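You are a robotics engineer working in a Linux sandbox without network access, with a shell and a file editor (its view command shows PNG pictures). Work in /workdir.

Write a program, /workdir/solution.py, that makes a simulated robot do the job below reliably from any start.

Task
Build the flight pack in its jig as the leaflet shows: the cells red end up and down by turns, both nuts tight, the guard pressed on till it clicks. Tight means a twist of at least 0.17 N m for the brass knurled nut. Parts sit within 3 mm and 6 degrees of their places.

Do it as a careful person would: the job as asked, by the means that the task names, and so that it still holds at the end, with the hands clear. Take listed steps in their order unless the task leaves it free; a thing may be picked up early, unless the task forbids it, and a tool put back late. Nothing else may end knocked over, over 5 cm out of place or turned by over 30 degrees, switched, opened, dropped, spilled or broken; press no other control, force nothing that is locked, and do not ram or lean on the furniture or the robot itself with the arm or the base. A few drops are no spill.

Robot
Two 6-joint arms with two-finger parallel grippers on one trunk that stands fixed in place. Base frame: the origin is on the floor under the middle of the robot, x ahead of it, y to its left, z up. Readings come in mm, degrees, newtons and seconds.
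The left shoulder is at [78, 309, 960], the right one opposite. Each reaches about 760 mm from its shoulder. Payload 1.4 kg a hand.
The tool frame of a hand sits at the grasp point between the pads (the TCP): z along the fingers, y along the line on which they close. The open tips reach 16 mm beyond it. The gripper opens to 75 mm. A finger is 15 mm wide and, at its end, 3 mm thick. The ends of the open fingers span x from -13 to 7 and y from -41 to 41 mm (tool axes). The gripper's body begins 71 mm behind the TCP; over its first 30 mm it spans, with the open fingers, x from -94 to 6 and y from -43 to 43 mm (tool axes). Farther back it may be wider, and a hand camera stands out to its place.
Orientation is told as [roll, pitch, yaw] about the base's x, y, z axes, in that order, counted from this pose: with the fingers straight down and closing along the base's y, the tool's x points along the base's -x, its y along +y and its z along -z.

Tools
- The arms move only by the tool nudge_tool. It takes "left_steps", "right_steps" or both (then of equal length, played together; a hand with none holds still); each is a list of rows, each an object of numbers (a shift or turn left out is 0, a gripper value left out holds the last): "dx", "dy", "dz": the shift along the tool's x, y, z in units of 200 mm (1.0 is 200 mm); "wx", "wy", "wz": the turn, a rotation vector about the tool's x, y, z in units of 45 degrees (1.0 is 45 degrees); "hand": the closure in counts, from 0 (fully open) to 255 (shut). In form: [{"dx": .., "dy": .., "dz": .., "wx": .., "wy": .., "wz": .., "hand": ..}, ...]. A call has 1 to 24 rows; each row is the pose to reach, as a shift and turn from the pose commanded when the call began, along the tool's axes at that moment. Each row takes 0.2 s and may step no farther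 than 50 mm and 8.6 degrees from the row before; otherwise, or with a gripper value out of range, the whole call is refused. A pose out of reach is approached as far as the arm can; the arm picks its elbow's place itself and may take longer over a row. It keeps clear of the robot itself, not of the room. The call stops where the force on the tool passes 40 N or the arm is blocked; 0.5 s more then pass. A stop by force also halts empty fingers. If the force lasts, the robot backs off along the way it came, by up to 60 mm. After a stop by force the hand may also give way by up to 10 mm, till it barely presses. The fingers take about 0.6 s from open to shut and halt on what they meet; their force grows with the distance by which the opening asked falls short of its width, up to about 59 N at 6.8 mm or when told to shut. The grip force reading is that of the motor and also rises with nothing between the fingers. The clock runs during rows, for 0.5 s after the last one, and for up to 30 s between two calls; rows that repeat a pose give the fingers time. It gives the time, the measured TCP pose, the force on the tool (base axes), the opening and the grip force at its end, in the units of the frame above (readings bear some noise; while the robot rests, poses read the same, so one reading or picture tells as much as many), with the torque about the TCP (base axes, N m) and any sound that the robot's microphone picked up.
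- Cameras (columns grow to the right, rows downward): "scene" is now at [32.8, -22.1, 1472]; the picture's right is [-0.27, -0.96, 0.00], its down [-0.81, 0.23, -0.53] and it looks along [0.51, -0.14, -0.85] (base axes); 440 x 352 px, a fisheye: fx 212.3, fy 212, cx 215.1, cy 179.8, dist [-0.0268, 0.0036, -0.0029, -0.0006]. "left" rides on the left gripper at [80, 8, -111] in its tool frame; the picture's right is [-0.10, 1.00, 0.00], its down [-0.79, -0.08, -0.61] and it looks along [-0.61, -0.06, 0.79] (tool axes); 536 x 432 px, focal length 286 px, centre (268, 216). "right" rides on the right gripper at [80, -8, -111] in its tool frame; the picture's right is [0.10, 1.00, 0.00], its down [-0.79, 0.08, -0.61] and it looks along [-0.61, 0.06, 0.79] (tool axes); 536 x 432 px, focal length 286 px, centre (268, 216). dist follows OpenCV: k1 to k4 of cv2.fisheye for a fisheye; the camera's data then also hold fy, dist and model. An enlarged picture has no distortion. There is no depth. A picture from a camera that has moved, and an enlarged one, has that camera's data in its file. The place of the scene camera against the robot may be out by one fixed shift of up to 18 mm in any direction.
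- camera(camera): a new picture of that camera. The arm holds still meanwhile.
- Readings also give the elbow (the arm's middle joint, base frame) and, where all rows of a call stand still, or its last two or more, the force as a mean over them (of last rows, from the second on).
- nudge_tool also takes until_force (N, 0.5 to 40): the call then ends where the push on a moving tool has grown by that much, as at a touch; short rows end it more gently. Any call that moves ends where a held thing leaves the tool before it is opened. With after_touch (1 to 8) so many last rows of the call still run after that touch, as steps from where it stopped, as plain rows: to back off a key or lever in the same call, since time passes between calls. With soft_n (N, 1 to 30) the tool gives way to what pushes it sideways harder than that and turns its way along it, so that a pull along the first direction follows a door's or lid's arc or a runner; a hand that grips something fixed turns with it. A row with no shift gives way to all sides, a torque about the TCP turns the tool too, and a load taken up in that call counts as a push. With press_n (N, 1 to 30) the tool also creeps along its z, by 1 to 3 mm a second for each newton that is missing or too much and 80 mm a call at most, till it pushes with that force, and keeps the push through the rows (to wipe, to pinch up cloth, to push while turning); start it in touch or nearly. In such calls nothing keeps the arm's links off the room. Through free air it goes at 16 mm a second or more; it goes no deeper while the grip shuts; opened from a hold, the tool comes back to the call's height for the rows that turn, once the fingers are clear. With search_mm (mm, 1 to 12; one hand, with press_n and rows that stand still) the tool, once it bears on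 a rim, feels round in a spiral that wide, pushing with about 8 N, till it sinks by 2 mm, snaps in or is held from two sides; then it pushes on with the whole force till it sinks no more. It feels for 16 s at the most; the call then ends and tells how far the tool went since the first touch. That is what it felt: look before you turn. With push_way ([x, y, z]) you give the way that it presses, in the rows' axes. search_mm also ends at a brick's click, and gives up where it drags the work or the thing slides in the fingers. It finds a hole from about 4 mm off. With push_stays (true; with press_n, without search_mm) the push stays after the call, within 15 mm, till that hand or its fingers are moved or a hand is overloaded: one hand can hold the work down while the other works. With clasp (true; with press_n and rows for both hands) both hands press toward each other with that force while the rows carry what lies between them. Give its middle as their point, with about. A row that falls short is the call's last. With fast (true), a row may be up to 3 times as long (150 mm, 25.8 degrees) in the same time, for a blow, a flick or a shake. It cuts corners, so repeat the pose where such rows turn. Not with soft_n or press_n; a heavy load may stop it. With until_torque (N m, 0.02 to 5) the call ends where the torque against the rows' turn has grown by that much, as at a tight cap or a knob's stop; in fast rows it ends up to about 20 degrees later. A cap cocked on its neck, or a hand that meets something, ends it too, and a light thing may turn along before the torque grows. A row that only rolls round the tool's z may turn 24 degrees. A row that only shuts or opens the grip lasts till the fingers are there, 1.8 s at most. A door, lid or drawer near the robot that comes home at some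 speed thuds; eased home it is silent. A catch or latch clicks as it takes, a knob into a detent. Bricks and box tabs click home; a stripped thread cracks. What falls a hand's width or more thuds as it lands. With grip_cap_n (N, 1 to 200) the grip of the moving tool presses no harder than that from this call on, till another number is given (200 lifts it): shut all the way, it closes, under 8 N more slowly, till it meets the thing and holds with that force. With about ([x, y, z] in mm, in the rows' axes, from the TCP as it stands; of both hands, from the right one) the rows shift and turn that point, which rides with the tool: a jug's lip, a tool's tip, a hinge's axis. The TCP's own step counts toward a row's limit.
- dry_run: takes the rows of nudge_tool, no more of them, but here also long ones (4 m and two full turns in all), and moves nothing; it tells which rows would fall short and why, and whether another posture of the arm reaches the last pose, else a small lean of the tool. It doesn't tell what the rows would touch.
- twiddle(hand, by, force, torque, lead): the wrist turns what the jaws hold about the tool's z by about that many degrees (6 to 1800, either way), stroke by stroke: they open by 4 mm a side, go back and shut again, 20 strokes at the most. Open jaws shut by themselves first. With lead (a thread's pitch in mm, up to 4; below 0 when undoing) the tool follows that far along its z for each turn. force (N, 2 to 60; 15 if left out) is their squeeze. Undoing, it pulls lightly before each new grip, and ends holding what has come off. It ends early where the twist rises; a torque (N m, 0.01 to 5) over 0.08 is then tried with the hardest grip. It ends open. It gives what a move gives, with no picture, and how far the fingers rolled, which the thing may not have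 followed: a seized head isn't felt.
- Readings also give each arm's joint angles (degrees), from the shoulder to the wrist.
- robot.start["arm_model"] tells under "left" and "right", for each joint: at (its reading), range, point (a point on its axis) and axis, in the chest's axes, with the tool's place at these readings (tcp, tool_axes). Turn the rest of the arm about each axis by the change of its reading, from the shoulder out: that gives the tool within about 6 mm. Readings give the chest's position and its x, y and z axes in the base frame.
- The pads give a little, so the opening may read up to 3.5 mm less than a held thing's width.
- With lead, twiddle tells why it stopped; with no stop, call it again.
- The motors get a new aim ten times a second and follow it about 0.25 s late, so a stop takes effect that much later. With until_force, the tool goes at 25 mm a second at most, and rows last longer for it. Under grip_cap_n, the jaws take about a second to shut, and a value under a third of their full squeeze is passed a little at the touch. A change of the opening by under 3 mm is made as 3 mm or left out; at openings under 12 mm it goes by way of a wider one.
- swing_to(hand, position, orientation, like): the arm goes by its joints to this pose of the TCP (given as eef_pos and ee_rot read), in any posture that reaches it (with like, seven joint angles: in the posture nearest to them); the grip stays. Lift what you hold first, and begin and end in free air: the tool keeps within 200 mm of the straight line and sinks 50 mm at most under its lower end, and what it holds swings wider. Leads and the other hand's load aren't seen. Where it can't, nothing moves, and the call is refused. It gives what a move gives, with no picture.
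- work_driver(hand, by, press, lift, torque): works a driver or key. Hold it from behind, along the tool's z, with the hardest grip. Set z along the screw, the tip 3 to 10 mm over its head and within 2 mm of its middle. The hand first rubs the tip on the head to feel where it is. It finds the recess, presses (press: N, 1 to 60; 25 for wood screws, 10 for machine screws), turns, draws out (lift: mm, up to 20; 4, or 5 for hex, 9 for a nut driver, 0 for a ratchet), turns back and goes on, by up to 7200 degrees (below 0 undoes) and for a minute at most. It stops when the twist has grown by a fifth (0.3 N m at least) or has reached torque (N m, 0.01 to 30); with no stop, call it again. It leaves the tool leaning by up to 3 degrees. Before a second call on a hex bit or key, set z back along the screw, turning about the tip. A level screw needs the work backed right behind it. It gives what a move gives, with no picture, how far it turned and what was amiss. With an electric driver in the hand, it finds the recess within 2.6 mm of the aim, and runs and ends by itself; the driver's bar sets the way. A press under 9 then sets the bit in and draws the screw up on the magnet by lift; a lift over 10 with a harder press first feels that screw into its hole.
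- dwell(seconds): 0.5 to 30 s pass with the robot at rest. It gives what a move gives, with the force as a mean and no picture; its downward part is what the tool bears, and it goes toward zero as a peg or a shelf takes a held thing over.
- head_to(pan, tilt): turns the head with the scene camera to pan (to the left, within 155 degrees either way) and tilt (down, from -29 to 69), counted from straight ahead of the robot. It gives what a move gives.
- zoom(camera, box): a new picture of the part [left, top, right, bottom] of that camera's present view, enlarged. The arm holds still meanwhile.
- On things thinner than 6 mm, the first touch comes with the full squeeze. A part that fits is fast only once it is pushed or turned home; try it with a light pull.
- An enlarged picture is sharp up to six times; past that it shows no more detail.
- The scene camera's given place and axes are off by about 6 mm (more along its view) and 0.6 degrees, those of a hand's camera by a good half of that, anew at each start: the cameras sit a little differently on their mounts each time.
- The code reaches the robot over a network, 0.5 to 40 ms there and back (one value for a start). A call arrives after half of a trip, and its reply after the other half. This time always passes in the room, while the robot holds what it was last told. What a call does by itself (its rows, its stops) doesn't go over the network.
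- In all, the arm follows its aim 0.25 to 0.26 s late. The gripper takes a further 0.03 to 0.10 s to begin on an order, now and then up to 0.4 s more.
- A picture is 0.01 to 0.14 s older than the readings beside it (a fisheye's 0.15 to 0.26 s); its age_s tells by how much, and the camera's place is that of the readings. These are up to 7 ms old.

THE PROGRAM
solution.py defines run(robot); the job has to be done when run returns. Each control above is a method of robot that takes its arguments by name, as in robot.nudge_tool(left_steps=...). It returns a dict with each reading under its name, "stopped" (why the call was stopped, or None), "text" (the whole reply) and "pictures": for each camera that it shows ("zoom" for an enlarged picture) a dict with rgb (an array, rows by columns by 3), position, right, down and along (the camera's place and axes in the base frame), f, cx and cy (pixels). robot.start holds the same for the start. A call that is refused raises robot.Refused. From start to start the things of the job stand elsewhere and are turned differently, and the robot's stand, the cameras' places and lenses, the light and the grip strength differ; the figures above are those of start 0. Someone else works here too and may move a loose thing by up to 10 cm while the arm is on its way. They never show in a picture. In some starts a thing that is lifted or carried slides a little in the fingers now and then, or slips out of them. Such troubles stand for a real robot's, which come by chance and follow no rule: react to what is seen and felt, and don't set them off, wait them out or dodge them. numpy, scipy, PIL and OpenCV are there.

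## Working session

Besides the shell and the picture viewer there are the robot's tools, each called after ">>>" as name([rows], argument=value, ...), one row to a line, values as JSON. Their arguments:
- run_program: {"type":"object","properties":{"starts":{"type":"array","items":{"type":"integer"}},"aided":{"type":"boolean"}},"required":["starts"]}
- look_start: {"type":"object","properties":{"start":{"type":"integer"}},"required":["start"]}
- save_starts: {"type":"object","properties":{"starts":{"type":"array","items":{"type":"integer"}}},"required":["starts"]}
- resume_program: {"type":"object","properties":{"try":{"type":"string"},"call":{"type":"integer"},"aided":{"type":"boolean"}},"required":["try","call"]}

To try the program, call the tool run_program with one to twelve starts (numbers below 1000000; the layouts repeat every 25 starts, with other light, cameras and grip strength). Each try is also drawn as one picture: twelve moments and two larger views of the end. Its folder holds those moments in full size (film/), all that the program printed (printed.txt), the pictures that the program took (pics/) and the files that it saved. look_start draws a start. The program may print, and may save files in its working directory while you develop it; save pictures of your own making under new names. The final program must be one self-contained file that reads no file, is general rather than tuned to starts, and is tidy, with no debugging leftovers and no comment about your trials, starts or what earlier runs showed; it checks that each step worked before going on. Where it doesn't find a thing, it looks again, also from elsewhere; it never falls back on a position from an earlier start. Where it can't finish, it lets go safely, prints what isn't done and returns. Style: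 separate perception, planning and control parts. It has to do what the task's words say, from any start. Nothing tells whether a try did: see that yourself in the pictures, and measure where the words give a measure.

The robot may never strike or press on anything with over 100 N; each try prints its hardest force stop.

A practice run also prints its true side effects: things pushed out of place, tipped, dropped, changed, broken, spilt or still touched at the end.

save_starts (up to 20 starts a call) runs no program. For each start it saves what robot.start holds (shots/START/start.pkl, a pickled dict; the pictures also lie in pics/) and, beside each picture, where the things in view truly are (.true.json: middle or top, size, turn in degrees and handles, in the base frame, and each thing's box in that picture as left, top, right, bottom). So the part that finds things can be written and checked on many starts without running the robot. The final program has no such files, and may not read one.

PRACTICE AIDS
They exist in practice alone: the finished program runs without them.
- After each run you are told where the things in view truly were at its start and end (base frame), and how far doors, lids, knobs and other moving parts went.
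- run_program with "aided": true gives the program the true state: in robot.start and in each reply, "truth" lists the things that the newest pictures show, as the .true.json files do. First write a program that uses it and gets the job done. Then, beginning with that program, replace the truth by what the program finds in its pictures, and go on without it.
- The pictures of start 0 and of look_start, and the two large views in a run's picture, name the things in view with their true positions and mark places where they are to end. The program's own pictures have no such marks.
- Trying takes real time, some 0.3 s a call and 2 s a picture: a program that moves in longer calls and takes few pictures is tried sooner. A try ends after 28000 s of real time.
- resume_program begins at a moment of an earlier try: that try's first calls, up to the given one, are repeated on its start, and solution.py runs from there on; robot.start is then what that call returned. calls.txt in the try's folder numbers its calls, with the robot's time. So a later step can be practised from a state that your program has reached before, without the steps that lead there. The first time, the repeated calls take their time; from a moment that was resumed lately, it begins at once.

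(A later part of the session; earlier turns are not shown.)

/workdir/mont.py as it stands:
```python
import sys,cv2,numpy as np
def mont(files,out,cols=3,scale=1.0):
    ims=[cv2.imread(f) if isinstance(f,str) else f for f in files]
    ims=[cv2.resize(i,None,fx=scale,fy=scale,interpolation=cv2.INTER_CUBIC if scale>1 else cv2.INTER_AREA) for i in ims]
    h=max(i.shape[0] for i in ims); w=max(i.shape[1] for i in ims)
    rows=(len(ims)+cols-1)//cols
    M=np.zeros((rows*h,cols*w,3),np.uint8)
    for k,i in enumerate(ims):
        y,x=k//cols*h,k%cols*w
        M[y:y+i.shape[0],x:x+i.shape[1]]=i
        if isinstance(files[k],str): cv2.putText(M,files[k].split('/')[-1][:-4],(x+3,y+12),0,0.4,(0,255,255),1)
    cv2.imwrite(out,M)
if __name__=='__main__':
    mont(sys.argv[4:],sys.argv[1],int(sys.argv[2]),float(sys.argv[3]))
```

```bash
cd /workdir; sed -n 340,466p solution.py; sed -n 1200,1320p solution.py
```

```text
        over = self.skin[(self.skin[:, :2] @ planes[:, :2].T + planes[:, 2]).max(1) < 0]
        return len(over) > 0 and over[:, 2].min() > other.outline[:, 2].min() + 3


# Colour of each material on a level and on an upright face, in a picture where the table top reads 200.
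COLOURS = dict(
    table=((200, 200, 200), (150, 150, 150)), robot=((24, 24, 24), (24, 24, 24)), black=((43, 45, 50), (19, 20, 21)),
    grey=((108, 114, 124), (50, 50, 52)), white=((190, 190, 190), (135, 137, 136)),
    steel=((148, 146, 143), (106, 105, 106)), wood=((184, 168, 132), (102, 89, 63)), red=((166, 34, 29), (104, 21, 18)),
    orange=((206, 98, 34), (105, 44, 13)), green=((32, 99, 42), (18, 55, 24)), yellow=((201, 169, 41), (132, 106, 12)),
    copper=((160, 118, 38), (100, 72, 24)), gold=((95, 72, 26), (70, 52, 20)), blue=((79, 98, 121), (40, 50, 63)),
    teal=((32, 118, 100), (30, 84, 69)), brass=((146, 104, 31), (122, 92, 34)))
MATERIALS = list(COLOURS)
BRASS_GLARE = (240, 222, 135)


POSTS = (-75.0, 75.0)
POCKETS = [(i - 2.5) * 21.5 for i in range(6)]
RACK_HOLES = box_points((-52.0, 0.0, 52.0), (-28.0, 28.0))
CONNECTOR_X = 26.0
POST_TOP = 93.0


def bar(material, height):
    return Prism(material, 0, height, hx=84, hy=13.5, r=3)


def post_holes(radius, height):
    return [Prism(None, 0, height, x=x, r=radius, sides=False) for x in POSTS]


def patch(material, z, **outline):
    return Prism(material, z - 0.1, z + 0.05, rims='t', sides=False, **outline)


# Each shape has its long axis along x, its red end toward -x and its underside at z = 0.
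SHAPES = dict(
    jig=Shape([Prism('grey', 5.5, 14.5, hx=94, hy=24, r=4), Prism('wood', 0, 5.5, hx=109.8, hy=34)],
              [Prism(None, 5.5, 14.5, hx=84.6, hy=14.1, sides=False)],
              [patch('red', 14.55, x=-90, hx=3.9, hy=20), Prism('red', 5.8, 14.1, x=-79, y=-24, hx=13, hy=0.1)]),
    rack=Shape([Prism('wood', 0, 19.6, hx=74, hy=48)],
               [Prism(None, 4, 19.6, x=x, y=y, r=10.1, rims='t', sides=False) for x, y in RACK_HOLES], step=4),
    stand=Shape([Prism('wood', 0, 3.4, hx=62, hy=20)] + [Prism('wood', 3.4, 13.4, x=x, hx=3.9, hy=17.9)
                                                         for x in (-50, 50)], step=4),
    shell=Shape([bar('black', 23.9)] + [Prism(m, 23.9, 54.5, x=x, r=4.45) for m, x in zip(('red', 'steel'), POSTS)]
                + [Prism('steel', 54.5, POST_TOP, x=x, r=2.5, rims='') for x in POSTS],
                [Prism(None, 4, 23.9, x=x, r=9.56, rims='t', sides=False) for x in POCKETS],
                [Prism(('red', 'white')[i % 2], 11.6, 22, x=x, y=y, hx=6.1, hy=0.1)
                 for i, x in enumerate(POCKETS) for y in (-13.5, 13.5)]
                + [patch('gold', 4.05, x=x, r=4.9) for x in POCKETS]),
    cell=Shape([Prism('teal', 0, 52.7, r=9), Prism('red', 52.7, 63.9, r=9, rims='t'),
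                Prism('steel', 63.9, 65, r=4.4, rims='t', sides=False)],
               marks=[Prism('steel', -0.05, 0.1, r=7.2, rims='b', sides=False)]),
    spacer=Shape([bar('orange', 9.8)],
                 [Prism(None, 0, 9.8, x=x, r=9.74, sides=False) for x in POCKETS] + post_holes(2.83, 9.8)),
    board=Shape([bar('green', 1.8), Prism('yellow', 1.8, 12, x=CONNECTOR_X, hx=10.5, hy=6.6, r=1.5, rims='b'),
                 Prism('yellow', 12, 19.4, x=CONNECTOR_X, hx=7.8, hy=4, r=1.5, rims='t')], post_holes(2.87, 1.8),
                [patch('copper', 1.8, x=x, y=-9.3, hx=17.1, hy=1.7) for x in (-43, 0, 43)]),
    cover=Shape([bar('blue', 9.7)],
                post_holes(2.72, 9.7) + [Prism(None, 0, 9.7, x=CONNECTOR_X, hx=11.64, hy=7.64, sides=False)]),
    nut=Shape([Prism('brass', 4.5, 12.5, r=11.5, rims='b'), Prism('brass', 4.5, 13, r=11, rims='t', sides=False),
               Prism('brass', 0, 4.5, r=6.5, rims='b', sides=False)],
              marks=[patch('black', 13, r=2.8), Prism('black', -0.05, 0.1, r=2.8, rims='b', sides=False)], step=1.2),
    guard=Shape([Prism('red', 0, 14.1, hx=10.4, hy=6.6, r=2)],
                [Prism(None, 0, 12, hx=8.4, hy=4.6, rims='b', sides=False)], step=1.5),
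    leaflet=Shape([Prism('table', 0, 290, y=5, hx=220, hy=5)], step=14))

# How many times a shape looks the same in a full turn about its z; 0 for a round one.
SYMMETRY = dict(jig=1, rack=2, stand=2, shell=1, cell=0, spacer=2, board=1, cover=1, nut=0, guard=2)


def resting(name, turn):
    """The pose of a shape that is turned over like that and lies on the plane z = 0, its middle over the origin."""
    shape, axes = SHAPES[name], rot(np.array(turn) * DEG)
    middle = axes @ shape.centre
    return pose((-middle[0], -middle[1], -(shape.corners @ axes.T)[:, 2].min()), axes)


UPRIGHT, OVER, SIDEWAYS, ENDWAYS = (0, 0, 0), (180, 0, 0), (90, 0, 0), (0, 90, 0)
RESTS = dict(shell=[UPRIGHT, SIDEWAYS, (-90, 0, 0)], spacer=[UPRIGHT], board=[UPRIGHT], cover=[UPRIGHT],
             cell=[UPRIGHT, OVER, SIDEWAYS], nut=[UPRIGHT, OVER, SIDEWAYS], guard=[UPRIGHT, OVER, SIDEWAYS, ENDWAYS])
STOCK = dict(shell=1, board=1, spacer=1, cover=1, cell=6, nut=2, guard=1)


def distinct_yaws(name, rest, step_deg):
    """Turns about the vertical that give a resting shape all its different looks."""
    count = SYMMETRY[name] if rest in (UPRIGHT, OVER) else 1
    return np.arange(0, 360 / count if count else 1, step_deg) * DEG


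class Slot:
    """Where a kind of part goes on its base, how far above that it first meets the base, the play that it has
    there, and the height from which it is brought down."""

    def __init__(self, name, local, entry, play, rise):
        self.name, self.local, self.entry, self.play, self.rise = name, local, entry, play, rise


COVER_TOP = 81.0
THREAD_LENGTH, THREAD_PITCH = 4.7, 0.8
SHELL_SLOT = Slot('shell', pose((0, 0, 6)), 9, 0.6, 28)
CELL_SLOTS = [Slot('cell', pose((x, 0, 4)) @ resting('cell', rest), 19.9, 0.55, 76)
              for first, rest in ((0, UPRIGHT), (1, OVER)) for x in POCKETS[first::2]]
PLATE_SLOTS = [Slot(name, pose((0, 0, level)), POST_TOP - level, 1.0, POST_TOP - level + 18)
               for name, level in (('spacer', 55), ('board', 69), ('cover', 71))]
NUT_SLOTS = [Slot('nut', pose((x, 0, COVER_TOP + THREAD_LENGTH)), POST_TOP - COVER_TOP - THREAD_LENGTH, 1.0, 26)
             for x in POSTS]
GUARD_SLOT = Slot('guard', pose((CONNECTOR_X, 0, COVER_TOP)), 7.4, 0.6, 26)
SLOTS = [SHELL_SLOT, *CELL_SLOTS, *PLATE_SLOTS, *NUT_SLOTS, GUARD_SLOT]
ON_TABLE = Slot('table', np.eye(4), 0, 3.0, 30)


def finger_piece(sections, sign):
    """Sections give z, the front and back x, and the thickness at front and back."""
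    return Hull([(x, sign * t, z) for z, front, back, thick, thin in sections
                 for x, t in ((front, 0), (front, thick), (back, 0), (back, thin))])


FINGER_SECTIONS = [(16, 6.2, -5.8, 2.7, 2.2), (-12.8, 7.8, -26.5, 6.4, 2.5), (-42, 8.6, -46, 17.7, 5),
                   (-68, 9.3, -100, 27.8, 14)]
FINGER_HULLS = {sign: [finger_piece(FINGER_SECTIONS[k:k + 2], sign) for k in range(3)] for sign in (-1, 1)}
PALM_HULLS = [
    Hull(box_points((-96, 10), (-46, 46), (-105, -67))),
    Hull(box_points((-80, -8), (-36, 36), (-200, -105))),
    Hull([(x, y, z) for x, z in ((64, -92), (100, -120), (82, -146), (0, -130), (0, -110)) for y in (-30, 30)])]




class Tracker:
    """Follows a hand and the part that it works on in new pictures; the things nearby serve as marks."""

    SEEN = 0.3
    SEATED = spread((0.4, 0.4, 0.25), (0.6, 0.3, 0.3))
    RESTING = spread((0.6, 0.6, 0.05), (0.05, 0.05, 0.2))

    def __init__(self, scene):
        self.scene = scene

    def search(self, views, targets, bodies, frame, freedom, reach=0, least=0.4):
        """Fits one frame from several first guesses, till nearly all edges are found; keeps the best fit."""
        start, best = frame.local, (least, None, frame.local)
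        for guess in [np.zeros(6), *np.random.default_rng(2).normal(size=(15, 6)) * freedom]:
            frame.local = start
            fit = Fit(views, targets, bodies, {frame: freedom})
            fit.move(guess)
            (fit.coarse(reach) if reach else fit).refine(16, 10, 6, 3, 2)
            shares, counts = np.array([fit.support(body) for body in targets]).T
            best = max(best, (shares @ counts / max(counts.sum(), 100), fit, frame.local), key=lambda find: find[0])
            if best[0] > 0.8:
                break
        _, fit, frame.local = best
        if fit is None:
            raise Trouble('a hand camera does not show what it should')
        return fit

    def place_camera(self, arm):
        """Finds how the hand camera sits on its mount, from the open fingers."""
        wide = arm.wide_view()
        tips = apply(arm.tool.world, box_points((-20, 8), (-50, 50), (-15, 18)))
        ends = [body for body in arm.fingers if body.shape.high[2] > -20]
        views = [wide, *arm.close_views(wide, tips)]
        return self.search(views, ends, arm.bodies, arm.camera, spread((2.5, 2.5, 5), 0.3))

    def place_hand(self, arm):
        """Finds a hand's pose from all the things that its camera shows; the arm forgets what contradicts that."""
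        things, expected = self.scene.bodies, arm.tool.local
        fit = self.search([arm.wide_view()], things, things + arm.bodies, arm.tool, spread(13, 2.2), 60, 0.55)
        if (np.abs(twist_between(expected, arm.tool.local)) > 4 * arm.tool_spread()).any():
            arm.forget()
        arm.learn(fit.covariance(arm.tool))
        return fit

    def is_seen(self, fit, body, least_count=25, expected=0):
        """Whether a body's edges were found, unless few show; the head's view is left out, as the arm may hide it."""
        share, count = fit.support(body, [view for view in fit.views if view.camera is not self.scene.camera] or None)
        return share * count > self.SEEN * max(count, expected) or max(count, expected) < least_count

    def observe(self, arm, part, focus, freedom, head=True):
        """Fits the hand, the part and the marks to new pictures of the focus points."""
        middle, bodies = focus.mean(0), self.scene.bodies + arm.bodies
        marks = [body for body in self.scene.bodies
                 if body is not part and np.linalg.norm(body.outline - middle, axis=1).min() < 170]
        free = {body: lying_spread(self.RESTING, body.world) if body.home is None else self.SEATED for body in marks}
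        free.update({arm.tool: arm.tool_spread() * 1.5, part: freedom})
        views = [arm.wide_view()] + ([self.scene.view(focus)] if head else [])
        before = {frame: frame.local for frame in free}
        expected = 0.6 * Edges(views[0], [part], bodies).weight.sum()
        fit = Fit(views, [part, *marks], bodies, free).refine(12, 7, 3)
        views += arm.close_views(views[0], focus)
        fit.refine(5, 3, 2)
        suspects = [part, arm.tool]
        while not self.is_seen(fit, part, expected=expected):
            for frame, local in before.items():
                frame.local = local
            if not suspects:
                raise Trouble(f'the {part.name} is not where it should be')
            if suspects.pop(0) is part:
                Fit(views, [part], bodies, {part: freedom * 6}).coarse(25).refine(16, 10, 6)
            else:
                with suppress(Trouble):
                    self.search(views[:1], [part, *marks], bodies, arm.tool, spread(6, 1.5), 25, 0.55)
            fit = Fit(views, [part, *marks], bodies, free).refine(7, 5, 3, 2)
        arm.learn(fit.covariance(arm.tool))
        self.scene.stale |= not all(self.is_seen(fit, body, 60) for body in marks if body.parent is None)
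        return fit

    def in_rack(self, part):
        return part.name == 'cell' and part.lies_on(self.scene.rack)

    def locate(self, arm, part):
        """The first look from above at a loose part, which also tells how it lies and whether on something."""
        before, in_rack = part.outline, self.in_rack(part)
        if not in_rack and part.name in ('cell', 'cover', 'nut', 'guard'):
            wide = arm.wide_view()
            self.scene.review(part, [wide, *arm.close_views(wide, part.outline)], arm.bodies)
        self.observe(arm, part, part.outline, lying_spread(FLAT / 2, part.world) if in_rack else spread(3, 3))
        if not in_rack and not is_propped(part, 4):
            part.local = grounded(part)
        self.check_still(part, before, 16)

    def follow(self, arm, part):
        """A later look at a loose part."""
        before, flat = part.outline, self.in_rack(part) or not is_propped(part)
        freedom = lying_spread(FLAT / 5, part.world) if flat else spread(1, 1)
        self.observe(arm, part, part.outline, freedom, head=not flat)
        self.check_still(part, before, 7)

    @staticmethod
    def check_still(part, outline, limit):
        if np.linalg.norm(part.outline - outline, axis=1).max() > limit:
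            raise Trouble(f'the {part.name} has moved')

    def look_for(self, arm, name):
        """Searches a hand camera's view for the parts of a kind that are missing."""
        chart = Map(self.place_hand(arm).views)
        chart.explain(self.scene.bodies + arm.bodies)
        while self.scene.lacks(name) and self.scene.find(name, chart, hiding=arm.bodies):
            pass

    def misplaced(self):
        """The parts of the pack that the head does not see where they were put."""
        pack = [body for body in self.scene.bodies if body.home is not None]
        view = self.scene.view(np.vstack([body.outline for body in pack]))
        fit = Fit([view], pack, self.scene.bodies, {body: self.SEATED * 3 for body in pack}).refine(8, 5, 3, 2)
        return [body for body in pack if not self.is_seen(fit, body, 30)
                or (np.abs(twist_between(body.home, body.local)) > spread(3, 6)).any()]
```

```bash
cd /workdir; ls runs/055_start98/pics | grep png | awk -F_ '$1>=1436 && $1<=1660' | sort -n | tr '\n' ' '; echo; awk '$1>=1500 && $1<=1645 {printf "%s:%s:%s ", $1,$2,substr($4,1,1)}' runs/055_start98/calls.txt
```

```text
1436_right.png 1437_zoom.png 1438_zoom.png 1443_left.png 1444_zoom.png 1445_zoom.png 1449_left.png 1450_zoom.png 1451_zoom.png 1461_left.png 1462_zoom.png 1463_zoom.png 1468_left.png 1469_zoom.png 1470_zoom.png 1474_left.png 1475_zoom.png 1476_left.png 1477_zoom.png 1478_zoom.png 1482_left.png 1483_zoom.png 1489_left.png 1490_zoom.png 1496_left.png 1497_zoom.png 1500_left.png 1501_zoom.png 1506_zoom.png 1507_zoom.png 1508_zoom.png 1509_zoom.png 1510_zoom.png 1511_zoom.png 1512_zoom.png 1513_zoom.png 1516_left.png 1517_zoom.png 1518_left.png 1519_zoom.png 1520_zoom.png 1522_left.png 1523_zoom.png 1525_left.png 1526_zoom.png 1529_left.png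 1530_zoom.png 1533_left.png 1534_zoom.png 1535_zoom.png 1537_left.png 1538_zoom.png 1539_zoom.png 1541_left.png 1542_zoom.png 1543_zoom.png 1545_left.png 1546_zoom.png 1547_zoom.png 1549_left.png 1550_zoom.png 1551_zoom.png 1553_left.png 1554_zoom.png 1555_zoom.png 1557_left.png 1558_zoom.png 1559_zoom.png 1561_left.png 1562_zoom.png 1563_zoom.png 1565_left.png 1566_zoom.png 1567_zoom.png 1569_left.png 1570_zoom.png 1571_zoom.png 1573_left.png 1574_zoom.png 1575_zoom.png 1577_left.png 1578_zoom.png 1579_zoom.png 1581_left.png 1582_zoom.png 1583_zoom.png 1586_left.png 1587_zoom.png 1588_zoom.png 1590_left.png 1591_zoom.png 1592_zoom.png 1594_left.png 1595_zoom.png 1596_zoom.png 1598_left.png 1599_zoom.png 1600_zoom.png 1602_left.png 1603_zoom.png 1604_zoom.png 1606_left.png 1607_zoom.png 1608_zoom.png 1610_left.png 1611_zoom.png 1612_zoom.png 1614_left.png 1615_zoom.png 1616_zoom.png 1618_left.png 1619_zoom.png 1620_zoom.png 1622_left.png 1623_zoom.png 1624_zoom.png 1626_left.png 1627_zoom.png 1628_zoom.png 1630_left.png 1631_zoom.png 1632_zoom.png 1634_left.png 1635_zoom.png 1636_zoom.png 1638_left.png 1639_zoom.png 1640_zoom.png 1642_left.png 1643_zoom.png 1644_zoom.png 1646_left.png 1647_zoom.png 1648_zoom.png 1650_left.png 1651_zoom.png 1652_zoom.png 1654_left.png 1655_zoom.png 1656_zoom.png 1658_left.png 1659_zoom.png 1660_zoom.png 
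1500:2094.3:n 1501:2094.4:c 1502:2094.4:z 1503:2094.7:z 1504:2097.3:n 1505:2097.3:c 1506:2097.3:z 1507:2097.6:z 1508:2099.8:n 1509:2099.8:c 1510:2099.8:z 1511:2100.1:z 1512:2102.3:n 1513:2102.3:c 1514:2102.3:z 1515:2102.7:z 1516:2104.8:n 1517:2104.8:c 1518:2104.9:z 1519:2105.2:z 1520:2108.6:n 1521:2108.6:c 1522:2108.6:z 1523:2108.9:z 1524:2111.6:n 1525:2111.6:c 1526:2111.6:z 1527:2111.9:z 1528:2114.1:n 1529:2114.1:c 1530:2114.1:z 1531:2114.5:z 1532:2116.7:n 1533:2116.7:c 1534:2116.7:z 1535:2117.0:z 1536:2119.2:n 1537:2119.2:c 1538:2119.3:z 1539:2119.6:z 1540:2122.2:n 1541:2122.2:c 1542:2122.2:z 1543:2122.6:z 1544:2126.0:n 1545:2126.0:c 1546:2126.0:z 1547:2126.3:z 1548:2128.9:n 1549:2128.9:c 1550:2128.9:z 1551:2129.2:z 1552:2131.0:n 1553:2131.0:c 1554:2131.1:z 1555:2131.4:z 1556:2133.2:n 1557:2133.2:c 1558:2133.3:z 1559:2133.6:z 1560:2135.4:n 1561:2135.4:c 1562:2135.4:z 1563:2135.8:z 1564:2137.6:n 1565:2137.6:c 1566:2137.6:z 1567:2137.9:z 1568:2139.7:n 1569:2139.7:c 1570:2139.7:z 1571:2140.1:z 1572:2141.9:n 1573:2141.9:c 1574:2141.9:z 1575:2142.3:z 1576:2144.9:n 1577:2144.9:c 1578:2144.9:z 1579:2145.2:z 1580:2148.6:n 1581:2148.6:c 1582:2148.7:z 1583:2149.0:z 1584:2151.6:n 1585:2151.6:c 1586:2151.6:z 1587:2152.0:z 1588:2153.8:n 1589:2153.8:c 1590:2153.8:z 1591:2154.2:z 1592:2156.0:n 1593:2156.0:c 1594:2156.1:z 1595:2156.4:z 1596:2158.2:n 1597:2158.2:c 1598:2158.2:z 1599:2158.6:z 1600:2160.4:n 1601:2160.4:c 1602:2160.4:z 1603:2160.7:z 1604:2162.9:n 1605:2162.9:c 1606:2162.9:z 1607:2163.3:z 1608:2165.2:n 1609:2165.2:c 1610:2165.2:z 1611:2165.5:z 1612:2167.9:n 1613:2168.0:c 1614:2168.0:z 1615:2168.3:z 1616:2171.7:n 1617:2171.7:c 1618:2171.8:z 1619:2172.1:z 1620:2174.7:n 1621:2174.7:c 1622:2174.7:z 1623:2175.1:z 1624:2176.9:n 1625:2176.9:c 1626:2176.9:z 1627:2177.2:z 1628:2179.0:n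 1629:2179.0:c 1630:2179.0:z 1631:2179.3:z 1632:2182.0:n 1633:2182.0:c 1634:2182.0:z 1635:2182.3:z 1636:2185.8:n 1637:2185.8:c 1638:2185.8:z 1639:2186.1:z 1640:2188.7:n 1641:2190.2:d 1642:2193.3:n 1643:2193.3:c 1644:2193.3:z 1645:2193.6:z 
```

```bash
cd /workdir; P=runs/055_start98/pics; python3 mont.py /tmp/m1.png 4 0.7 $P/1476_left.png $P/1478_zoom.png $P/1490_zoom.png $P/1497_zoom.png $P/1500_left.png $P/1501_zoom.png $P/1518_left.png $P/1520_zoom.png $P/1526_zoom.png $P/1530_zoom.png $P/1533_left.png $P/1535_zoom.png; python3 mont.py /tmp/m2.png 4 0.7 $P/1538_zoom.png $P/1539_zoom.png $P/1546_zoom.png $P/1547_zoom.png $P/1550_zoom.png $P/1551_zoom.png $P/1554_zoom.png $P/1555_zoom.png $P/1558_zoom.png $P/1559_zoom.png $P/1562_zoom.png $P/1563_zoom.png
```

```text
(no output)
```

View /tmp/m1.png

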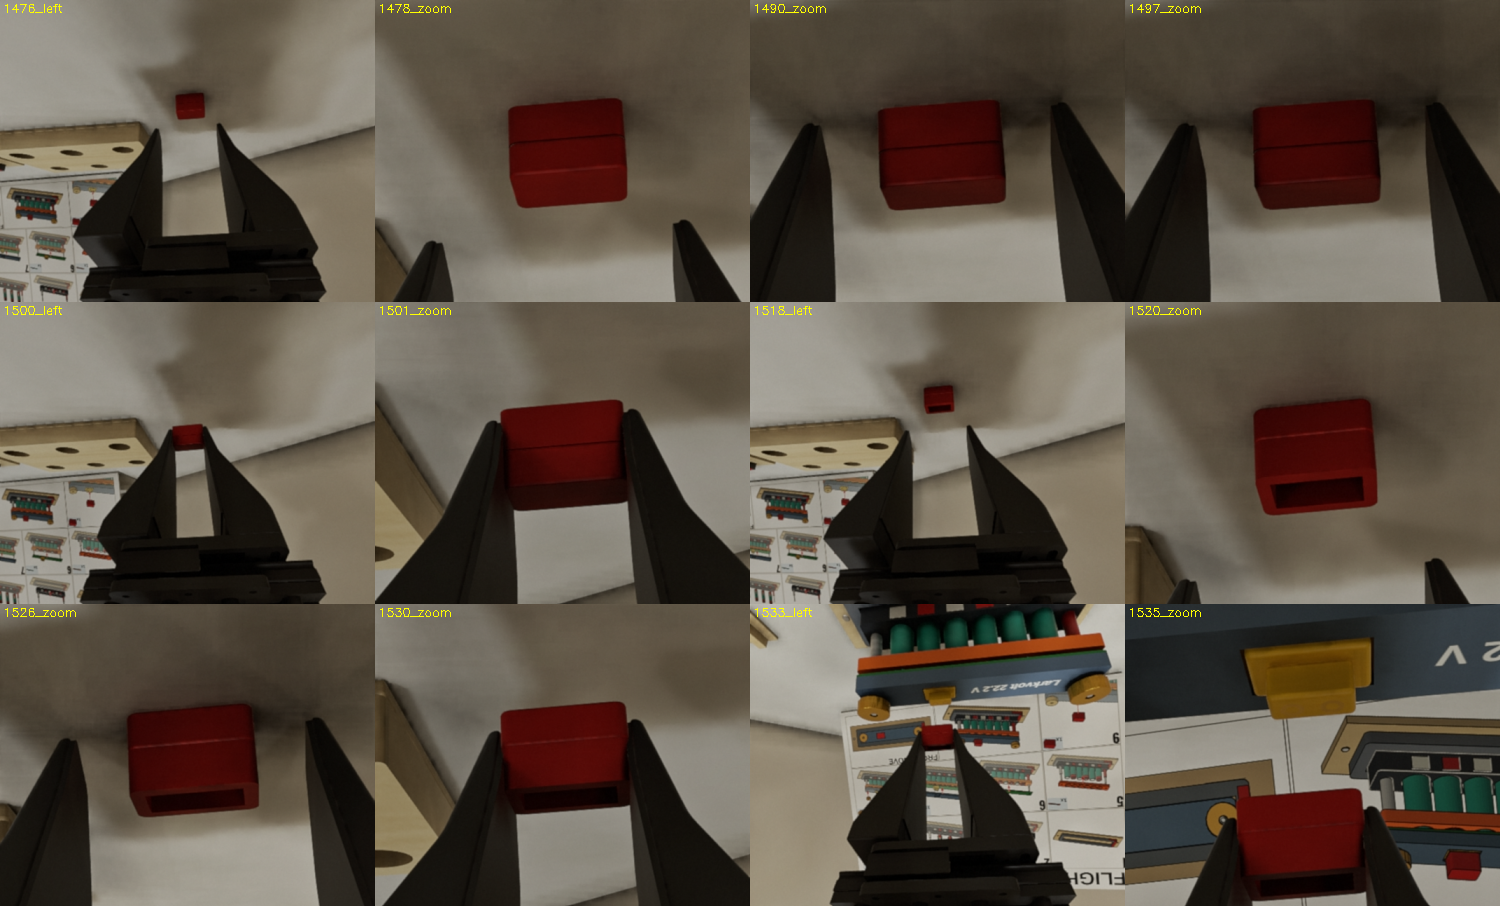

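View /tmp/m2.png

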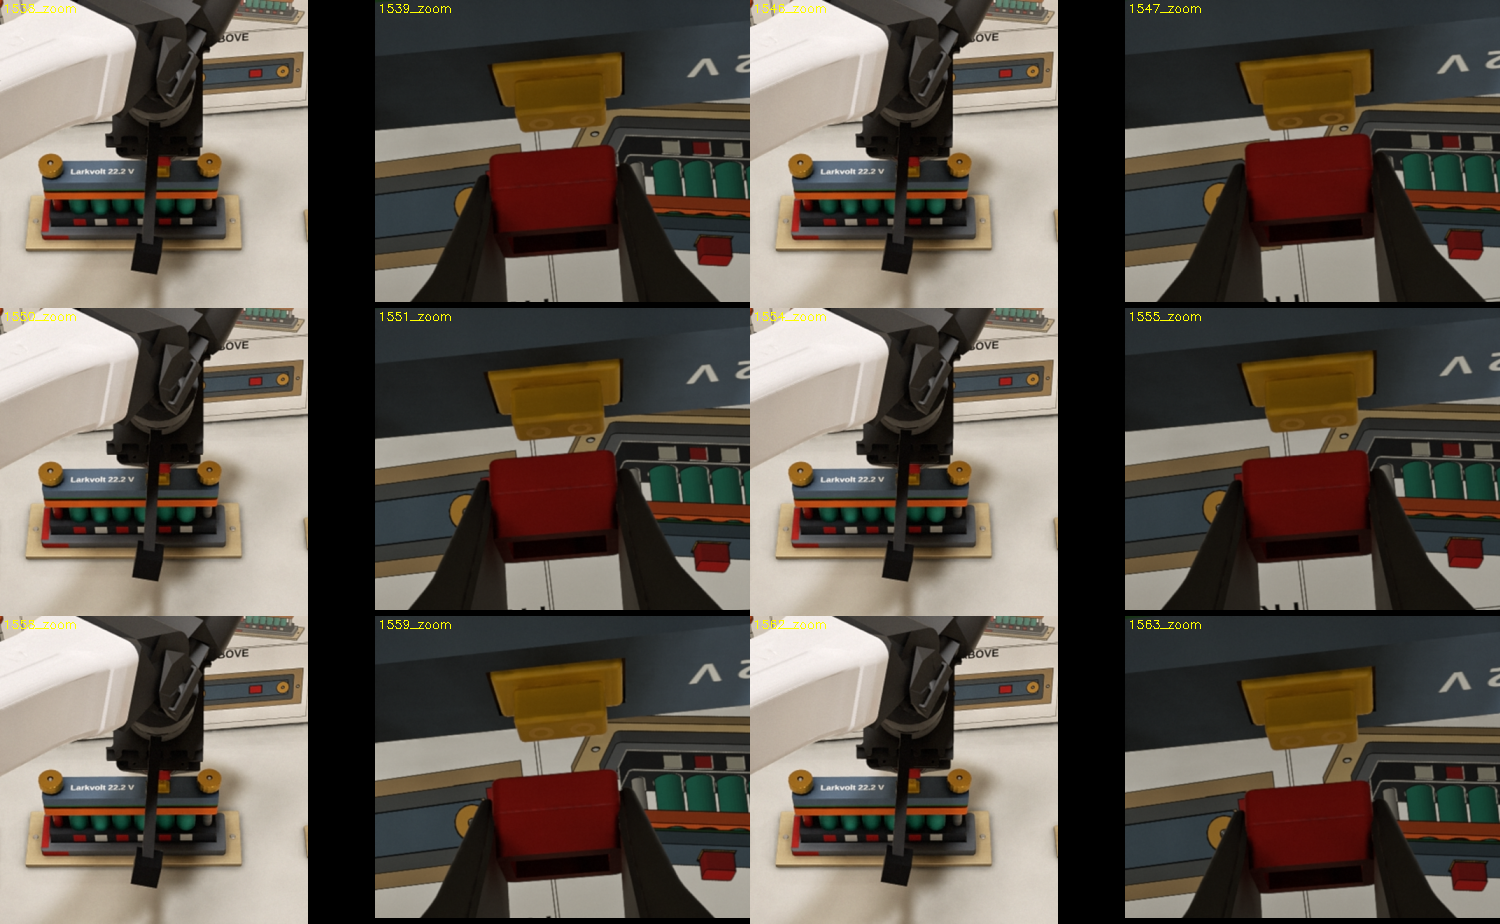

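```bash
cd /workdir; sed -n 467,690p solution.py
```

```text
# ======================================================================================
# Perception
# ======================================================================================

TABLE_Z = 740.0
DARK = 14.0
PALETTE = np.array(list(COLOURS.values()), np.float32)
TO_TONE = np.array([[0.3, 0.5, 0.2], [1, -1, 0], [-0.5, -0.5, 1]], np.float32)
BRIGHTNESS = np.array([True, False, False])


def tone(rgb):
    """Logarithmic brightness and two colour ratios."""
    return np.log(np.maximum(rgb, 0) + DARK) @ TO_TONE.T


def likeness(seen, expected):
    """How well tones match, from 0 to 1; shade changes brightness and weakens colour."""
    colour = expected[..., 1:]
    strength = np.linalg.norm(colour, axis=-1)
    way = colour / np.maximum(strength, 1e-3)[..., None]
    miss = seen[..., 1:] - colour
    along = (miss * way).sum(-1)
    across = (miss * miss).sum(-1) - along * along
    cost = (((seen[..., 0] - expected[..., 0]) / 0.55) ** 2 + (along / (0.13 + 0.28 * strength)) ** 2
            + across / (0.11 + 0.09 * strength) ** 2)
    return 1 / (1 + cost / 3) ** 2


def step_likeness(before, after, first, second):
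    """How well a step between two tones matches the step from the first to the second, from 0 to 1."""
    step, wanted = after - before, second - first
    size = np.linalg.norm(step, axis=-1) + 1e-6
    cosine = (step * wanted).sum(-1) / (size * (np.linalg.norm(wanted, axis=-1) + 1e-6))
    a, b = likeness(before, first), likeness(after, second)
    match = np.sqrt(np.maximum(a, b) * (0.1 + 0.9 * np.minimum(a, b)))
    return match * np.clip(0.45 + 0.55 * cosine, 0.05, 1) * size / (size + 0.15)


def edge_scores(before, after, tones):
    """How much a step between two tones looks like the expected edge; one of the right hues may lie in shade."""
    first, second = tones[..., 0, :], tones[..., 1, :]
    hue = (second - first)[..., 1:]
    right_hue = np.clip(1.5 * ((after - before)[..., 1:] * hue).sum(-1), 0, (hue * hue).sum(-1))
    right_hue /= np.maximum((hue * hue).sum(-1), 0.09)
    shaded = [np.where(BRIGHTNESS, np.minimum(wanted, seen), wanted)
              for wanted, seen in ((first, before), (second, after))]
    return np.maximum(step_likeness(before, after, first, second),
                      0.6 * right_hue * step_likeness(before, after, *shaded))


def table_colour(rgb):
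    """The commonest bright, nearly neutral colour of a picture."""
    pixels = rgb[::4, ::4].reshape(-1, 3).astype(np.float32)
    t = tone(pixels)
    keep = (t[:, 0] > np.percentile(t[:, 0], 60)) & (np.abs(t[:, 1]) < 0.3) & (np.abs(t[:, 2]) < 0.3)
    return np.median(pixels[keep], axis=0) if keep.sum() > 50 else np.full(3, 170.0, np.float32)


def camera_pose(picture):
    return pose(picture['position'], orthonormal(np.array([picture[k] for k in ('right', 'down', 'along')]).T))


class View:
    """A white-balanced picture and the frame of its camera."""

    def __init__(self, picture, camera):
        self.camera, self.f = camera, picture['f']
        self.centre = np.array([picture['cx'], picture['cy']]) - 0.5
        self.size = np.array(picture['rgb'].shape[1::-1])
        self.raw = picture['rgb']
        self.balance(table_colour(self.raw))

    def balance(self, white):
        self.rgb = self.raw.astype(np.float32) * (200 / np.asarray(white, np.float32))

    def project(self, points):
        local = apply(inverse(self.camera.world), points)
        return self.centre + self.f * local[..., :2] / np.maximum(local[..., 2:], 1.0)

    def rays(self, pixels):
        flat = (pixels - self.centre) / self.f
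        return unit(np.concatenate([flat, np.ones_like(flat[..., :1])], -1) @ self.camera.world[:3, :3].T)

    def inside(self, pixels, border):
        return ((pixels > border) & (pixels < self.size - 1 - border)).all(-1)

    def sample(self, pixels, image=None):
        return cv2.remap(self.rgb if image is None else image, pixels.astype(np.float32), None, cv2.INTER_LINEAR,
                         borderMode=cv2.BORDER_REPLICATE)


def cast(bodies, eye, rays):
    """The first surface along each ray: distance, material, face, flatness and body number."""
    depth = np.where(rays[:, 2] < -0.01, (TABLE_Z - eye[2]) / np.minimum(rays[:, 2], -0.01), 1e4)
    material, face = np.zeros(len(rays), int), np.zeros(len(rays), int)
    level, owner = np.ones(len(rays), bool), np.full(len(rays), -1)
    for number, body in enumerate(bodies):
        back = inverse(body.world)
        origin, dirs = apply(back, eye), rays @ back[:3, :3].T + 1e-9
        near, far = slab(origin, 1 / dirs, body.shape.low, body.shape.high)
        near, far = near.max(1), far.min(1)
        k = np.flatnonzero((near < far) & (near < depth) & (far > 0))
        if len(k):
            t, m, f, flat = body.shape.cast(origin, dirs[k])
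            won = t < depth[k]
            k = k[won]
            depth[k], material[k], face[k], level[k] = t[won], m[won], f[won] + 1000 * (number + 1), flat[won]
            owner[k] = number
    return depth, material, face, level, owner


class Edges:
    """The visible edge points of some bodies in one view, with the colours expected on both sides."""

    def __init__(self, view, targets, bodies):
        self.view, self.targets = view, targets
        eye = view.camera.world[:3, 3]
        points, tangents, owner, index = [], [], [], []
        for number, body in enumerate(targets):
            p, t, counts = body.shape.edges(apply(inverse(body.world), eye))
            points.append(apply(body.world, p[counts]))
            tangents.append(t[counts] @ body.world[:3, :3].T)
            owner.append(np.full(counts.sum(), number))
            index.append(np.flatnonzero(counts))
        self.points, tangents = np.vstack(points), np.vstack(tangents)
        self.owner, self.index = np.concatenate(owner), np.concatenate(index)
        self.pixels = view.project(self.points)
        along = view.project(self.points + tangents * 0.1) - self.pixels
        self.normals = unit(along)[:, ::-1] * (1, -1)
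        self.length = np.linalg.norm(along, axis=1) * 10
        self.keep(view.inside(self.pixels, 4))
        distance = np.linalg.norm(self.points - eye, axis=1)
        self.keep(cast(bodies, eye, unit(self.points - eye))[0] > distance - 0.5)
        offsets = np.array([-2.6, -0.7, 0.7, 2.6])
        beside = self.pixels[:, None] + self.normals[:, None] * offsets[:, None]
        _, material, face, level, _ = (a.reshape(-1, 4) for a in cast(bodies, eye, view.rays(beside).reshape(-1, 3)))
        self.material, self.level = material[:, [0, 3]], level[:, [0, 3]]
        self.tones = tone(PALETTE[self.material, 1 - self.level])
        contrast = np.linalg.norm(self.tones[:, 1] - self.tones[:, 0], axis=1)
        kind = material * 2 + level
        clean = (kind[:, 0] == kind[:, 1]) & (kind[:, 2] == kind[:, 3])
        crease = self.material[:, 0] == self.material[:, 1]
        self.weight = np.where(clean, 1, 0.15) * np.where(crease, 0.5, 1) * np.clip(self.length, 0.2, 1)
        by_robot = (self.material == MATERIALS.index('robot')).any(1)
        of_robot = np.array([isinstance(body.shape, Hull) for body in targets])[self.owner]
        self.keep((contrast > 0.12) & (face[:, 1] != face[:, 2]) & (of_robot | ~by_robot))

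    def keep(self, mask):
        for name, value in list(vars(self).items()):
            if isinstance(value, np.ndarray):
                setattr(self, name, value[mask])

    def __len__(self):
        return len(self.points)

    def scores(self, before, after, rows=slice(None)):
        """How well the steps seen for some points suit their edges; level brass may mirror a lamp."""
        tones, shiny = self.tones[rows], ((self.material == MATERIALS.index('brass')) & self.level)[rows]
        score, k = edge_scores(before, after, tones[:, None]), shiny.any(1)
        glaring = np.where(shiny[k, :, None], tone(np.array(BRASS_GLARE)), tones[k])
        score[k] = np.maximum(score[k], 0.8 * edge_scores(before[k], after[k], glaring[:, None]))
        return score

    def search(self, reach):
        """Edge candidates along each normal: their offsets in pixels and their scores."""
        steps = np.arange(-reach - 4, reach + 4.01, 0.5)
        line = self.pixels[:, None] + self.normals[:, None] * steps[:, None]
        sideways = (self.normals[:, ::-1] * (1, -1))[:, None]
        rgb = sum(self.view.sample(line + sideways * k) for k in (-1.2, 0, 1.2)) / 3
        tones = tone(rgb)
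        n = len(steps)
        before = (tones[:, 2:n - 14] + tones[:, 4:n - 12]) / 2
        after = (tones[:, 12:n - 4] + tones[:, 14:n - 2]) / 2
        slope = 2 * (rgb[:, 8:n - 6] - rgb[:, 6:n - 8]) + 2 * (rgb[:, 9:n - 5] - rgb[:, 5:n - 9]) \
            + (rgb[:, 10:n - 4] - rgb[:, 4:n - 10])
        slope = np.linalg.norm(slope, axis=-1)
        left, middle, right = slope[:, :-2], slope[:, 1:-1], slope[:, 2:]
        peak = (middle >= left) & (middle > right) & (middle > 18)
        score = np.where(peak, self.scores(before, after), 0)
        offset = steps[8:n - 8] + 0.25 * (right - left) / np.maximum(2 * middle - left - right, 1e-6)
        best = np.argsort(-score, axis=1)[:, :4]
        self.score = np.take_along_axis(score, best, 1)
        self.offset = np.where(self.score > 0, np.take_along_axis(offset, best, 1), 1e3)

    def pull(self):
        """Pixels that each point moves along its normal for each mm of shift in the world."""
        camera = self.view.camera.world
        local = apply(inverse(camera), self.points)
        slant = (self.normals * local[:, :2]).sum(1) / local[:, 2]
        return (np.c_[self.normals, -slant] * self.view.f / local[:, 2:]) @ camera[:3, :3].T

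    def jacobian(self, frames):
        pull = self.pull()
        out = np.zeros((len(self), 6 * len(frames)))
        for k, frame in enumerate(frames):
            sign = np.array([float(frame in body.chain()) for body in self.targets])[self.owner]
            sign -= frame in self.view.camera.chain()
            world = frame.world
            moment = np.cross(self.points - world[:3, 3], pull)
            out[:, 6 * k:6 * k + 6] = sign[:, None] * np.c_[pull @ world[:3, :3], moment @ world[:3, :3]]
        return out

    def choose(self, predicted, width):
        """The likeliest candidate of each point: its offset and the trust in it."""
        fit = self.score / (1 + ((self.offset - predicted[:, None]) / width) ** 2) ** 2
        best = fit.argmax(1)[:, None]
        return np.take_along_axis(self.offset, best, 1)[:, 0], np.take_along_axis(fit, best, 1)[:, 0]

    def best_shift(self, reach):
        """The shift of all points in the picture, up to so many pixels, that suits the edges best."""
        stride = max(1.5, reach / 14)
        tones = tone(cv2.GaussianBlur(self.view.rgb, (0, 0), 0.5 * stride))
        k = np.linspace(0, len(self) - 1, min(len(self), 260)).astype(int)
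        grid = np.arange(-reach, reach + 0.1, stride)
        shifts = np.stack(np.meshgrid(grid, grid), -1).reshape(-1, 2)
        spots, gap = self.pixels[k, None] + shifts, self.normals[k, None] * (1 + 0.6 * stride)
        score = self.scores(self.view.sample(spots - gap, tones), self.view.sample(spots + gap, tones), k)
        ways = (np.arctan2(*self.normals[k].T) // (np.pi / 4)).astype(int) % 4
        total = (1 / np.sqrt(np.bincount(ways)[ways])) @ score
        return shifts[np.argmax(total * (1 - 0.1 * (shifts ** 2).sum(1) / reach ** 2))]


class Fit:
```

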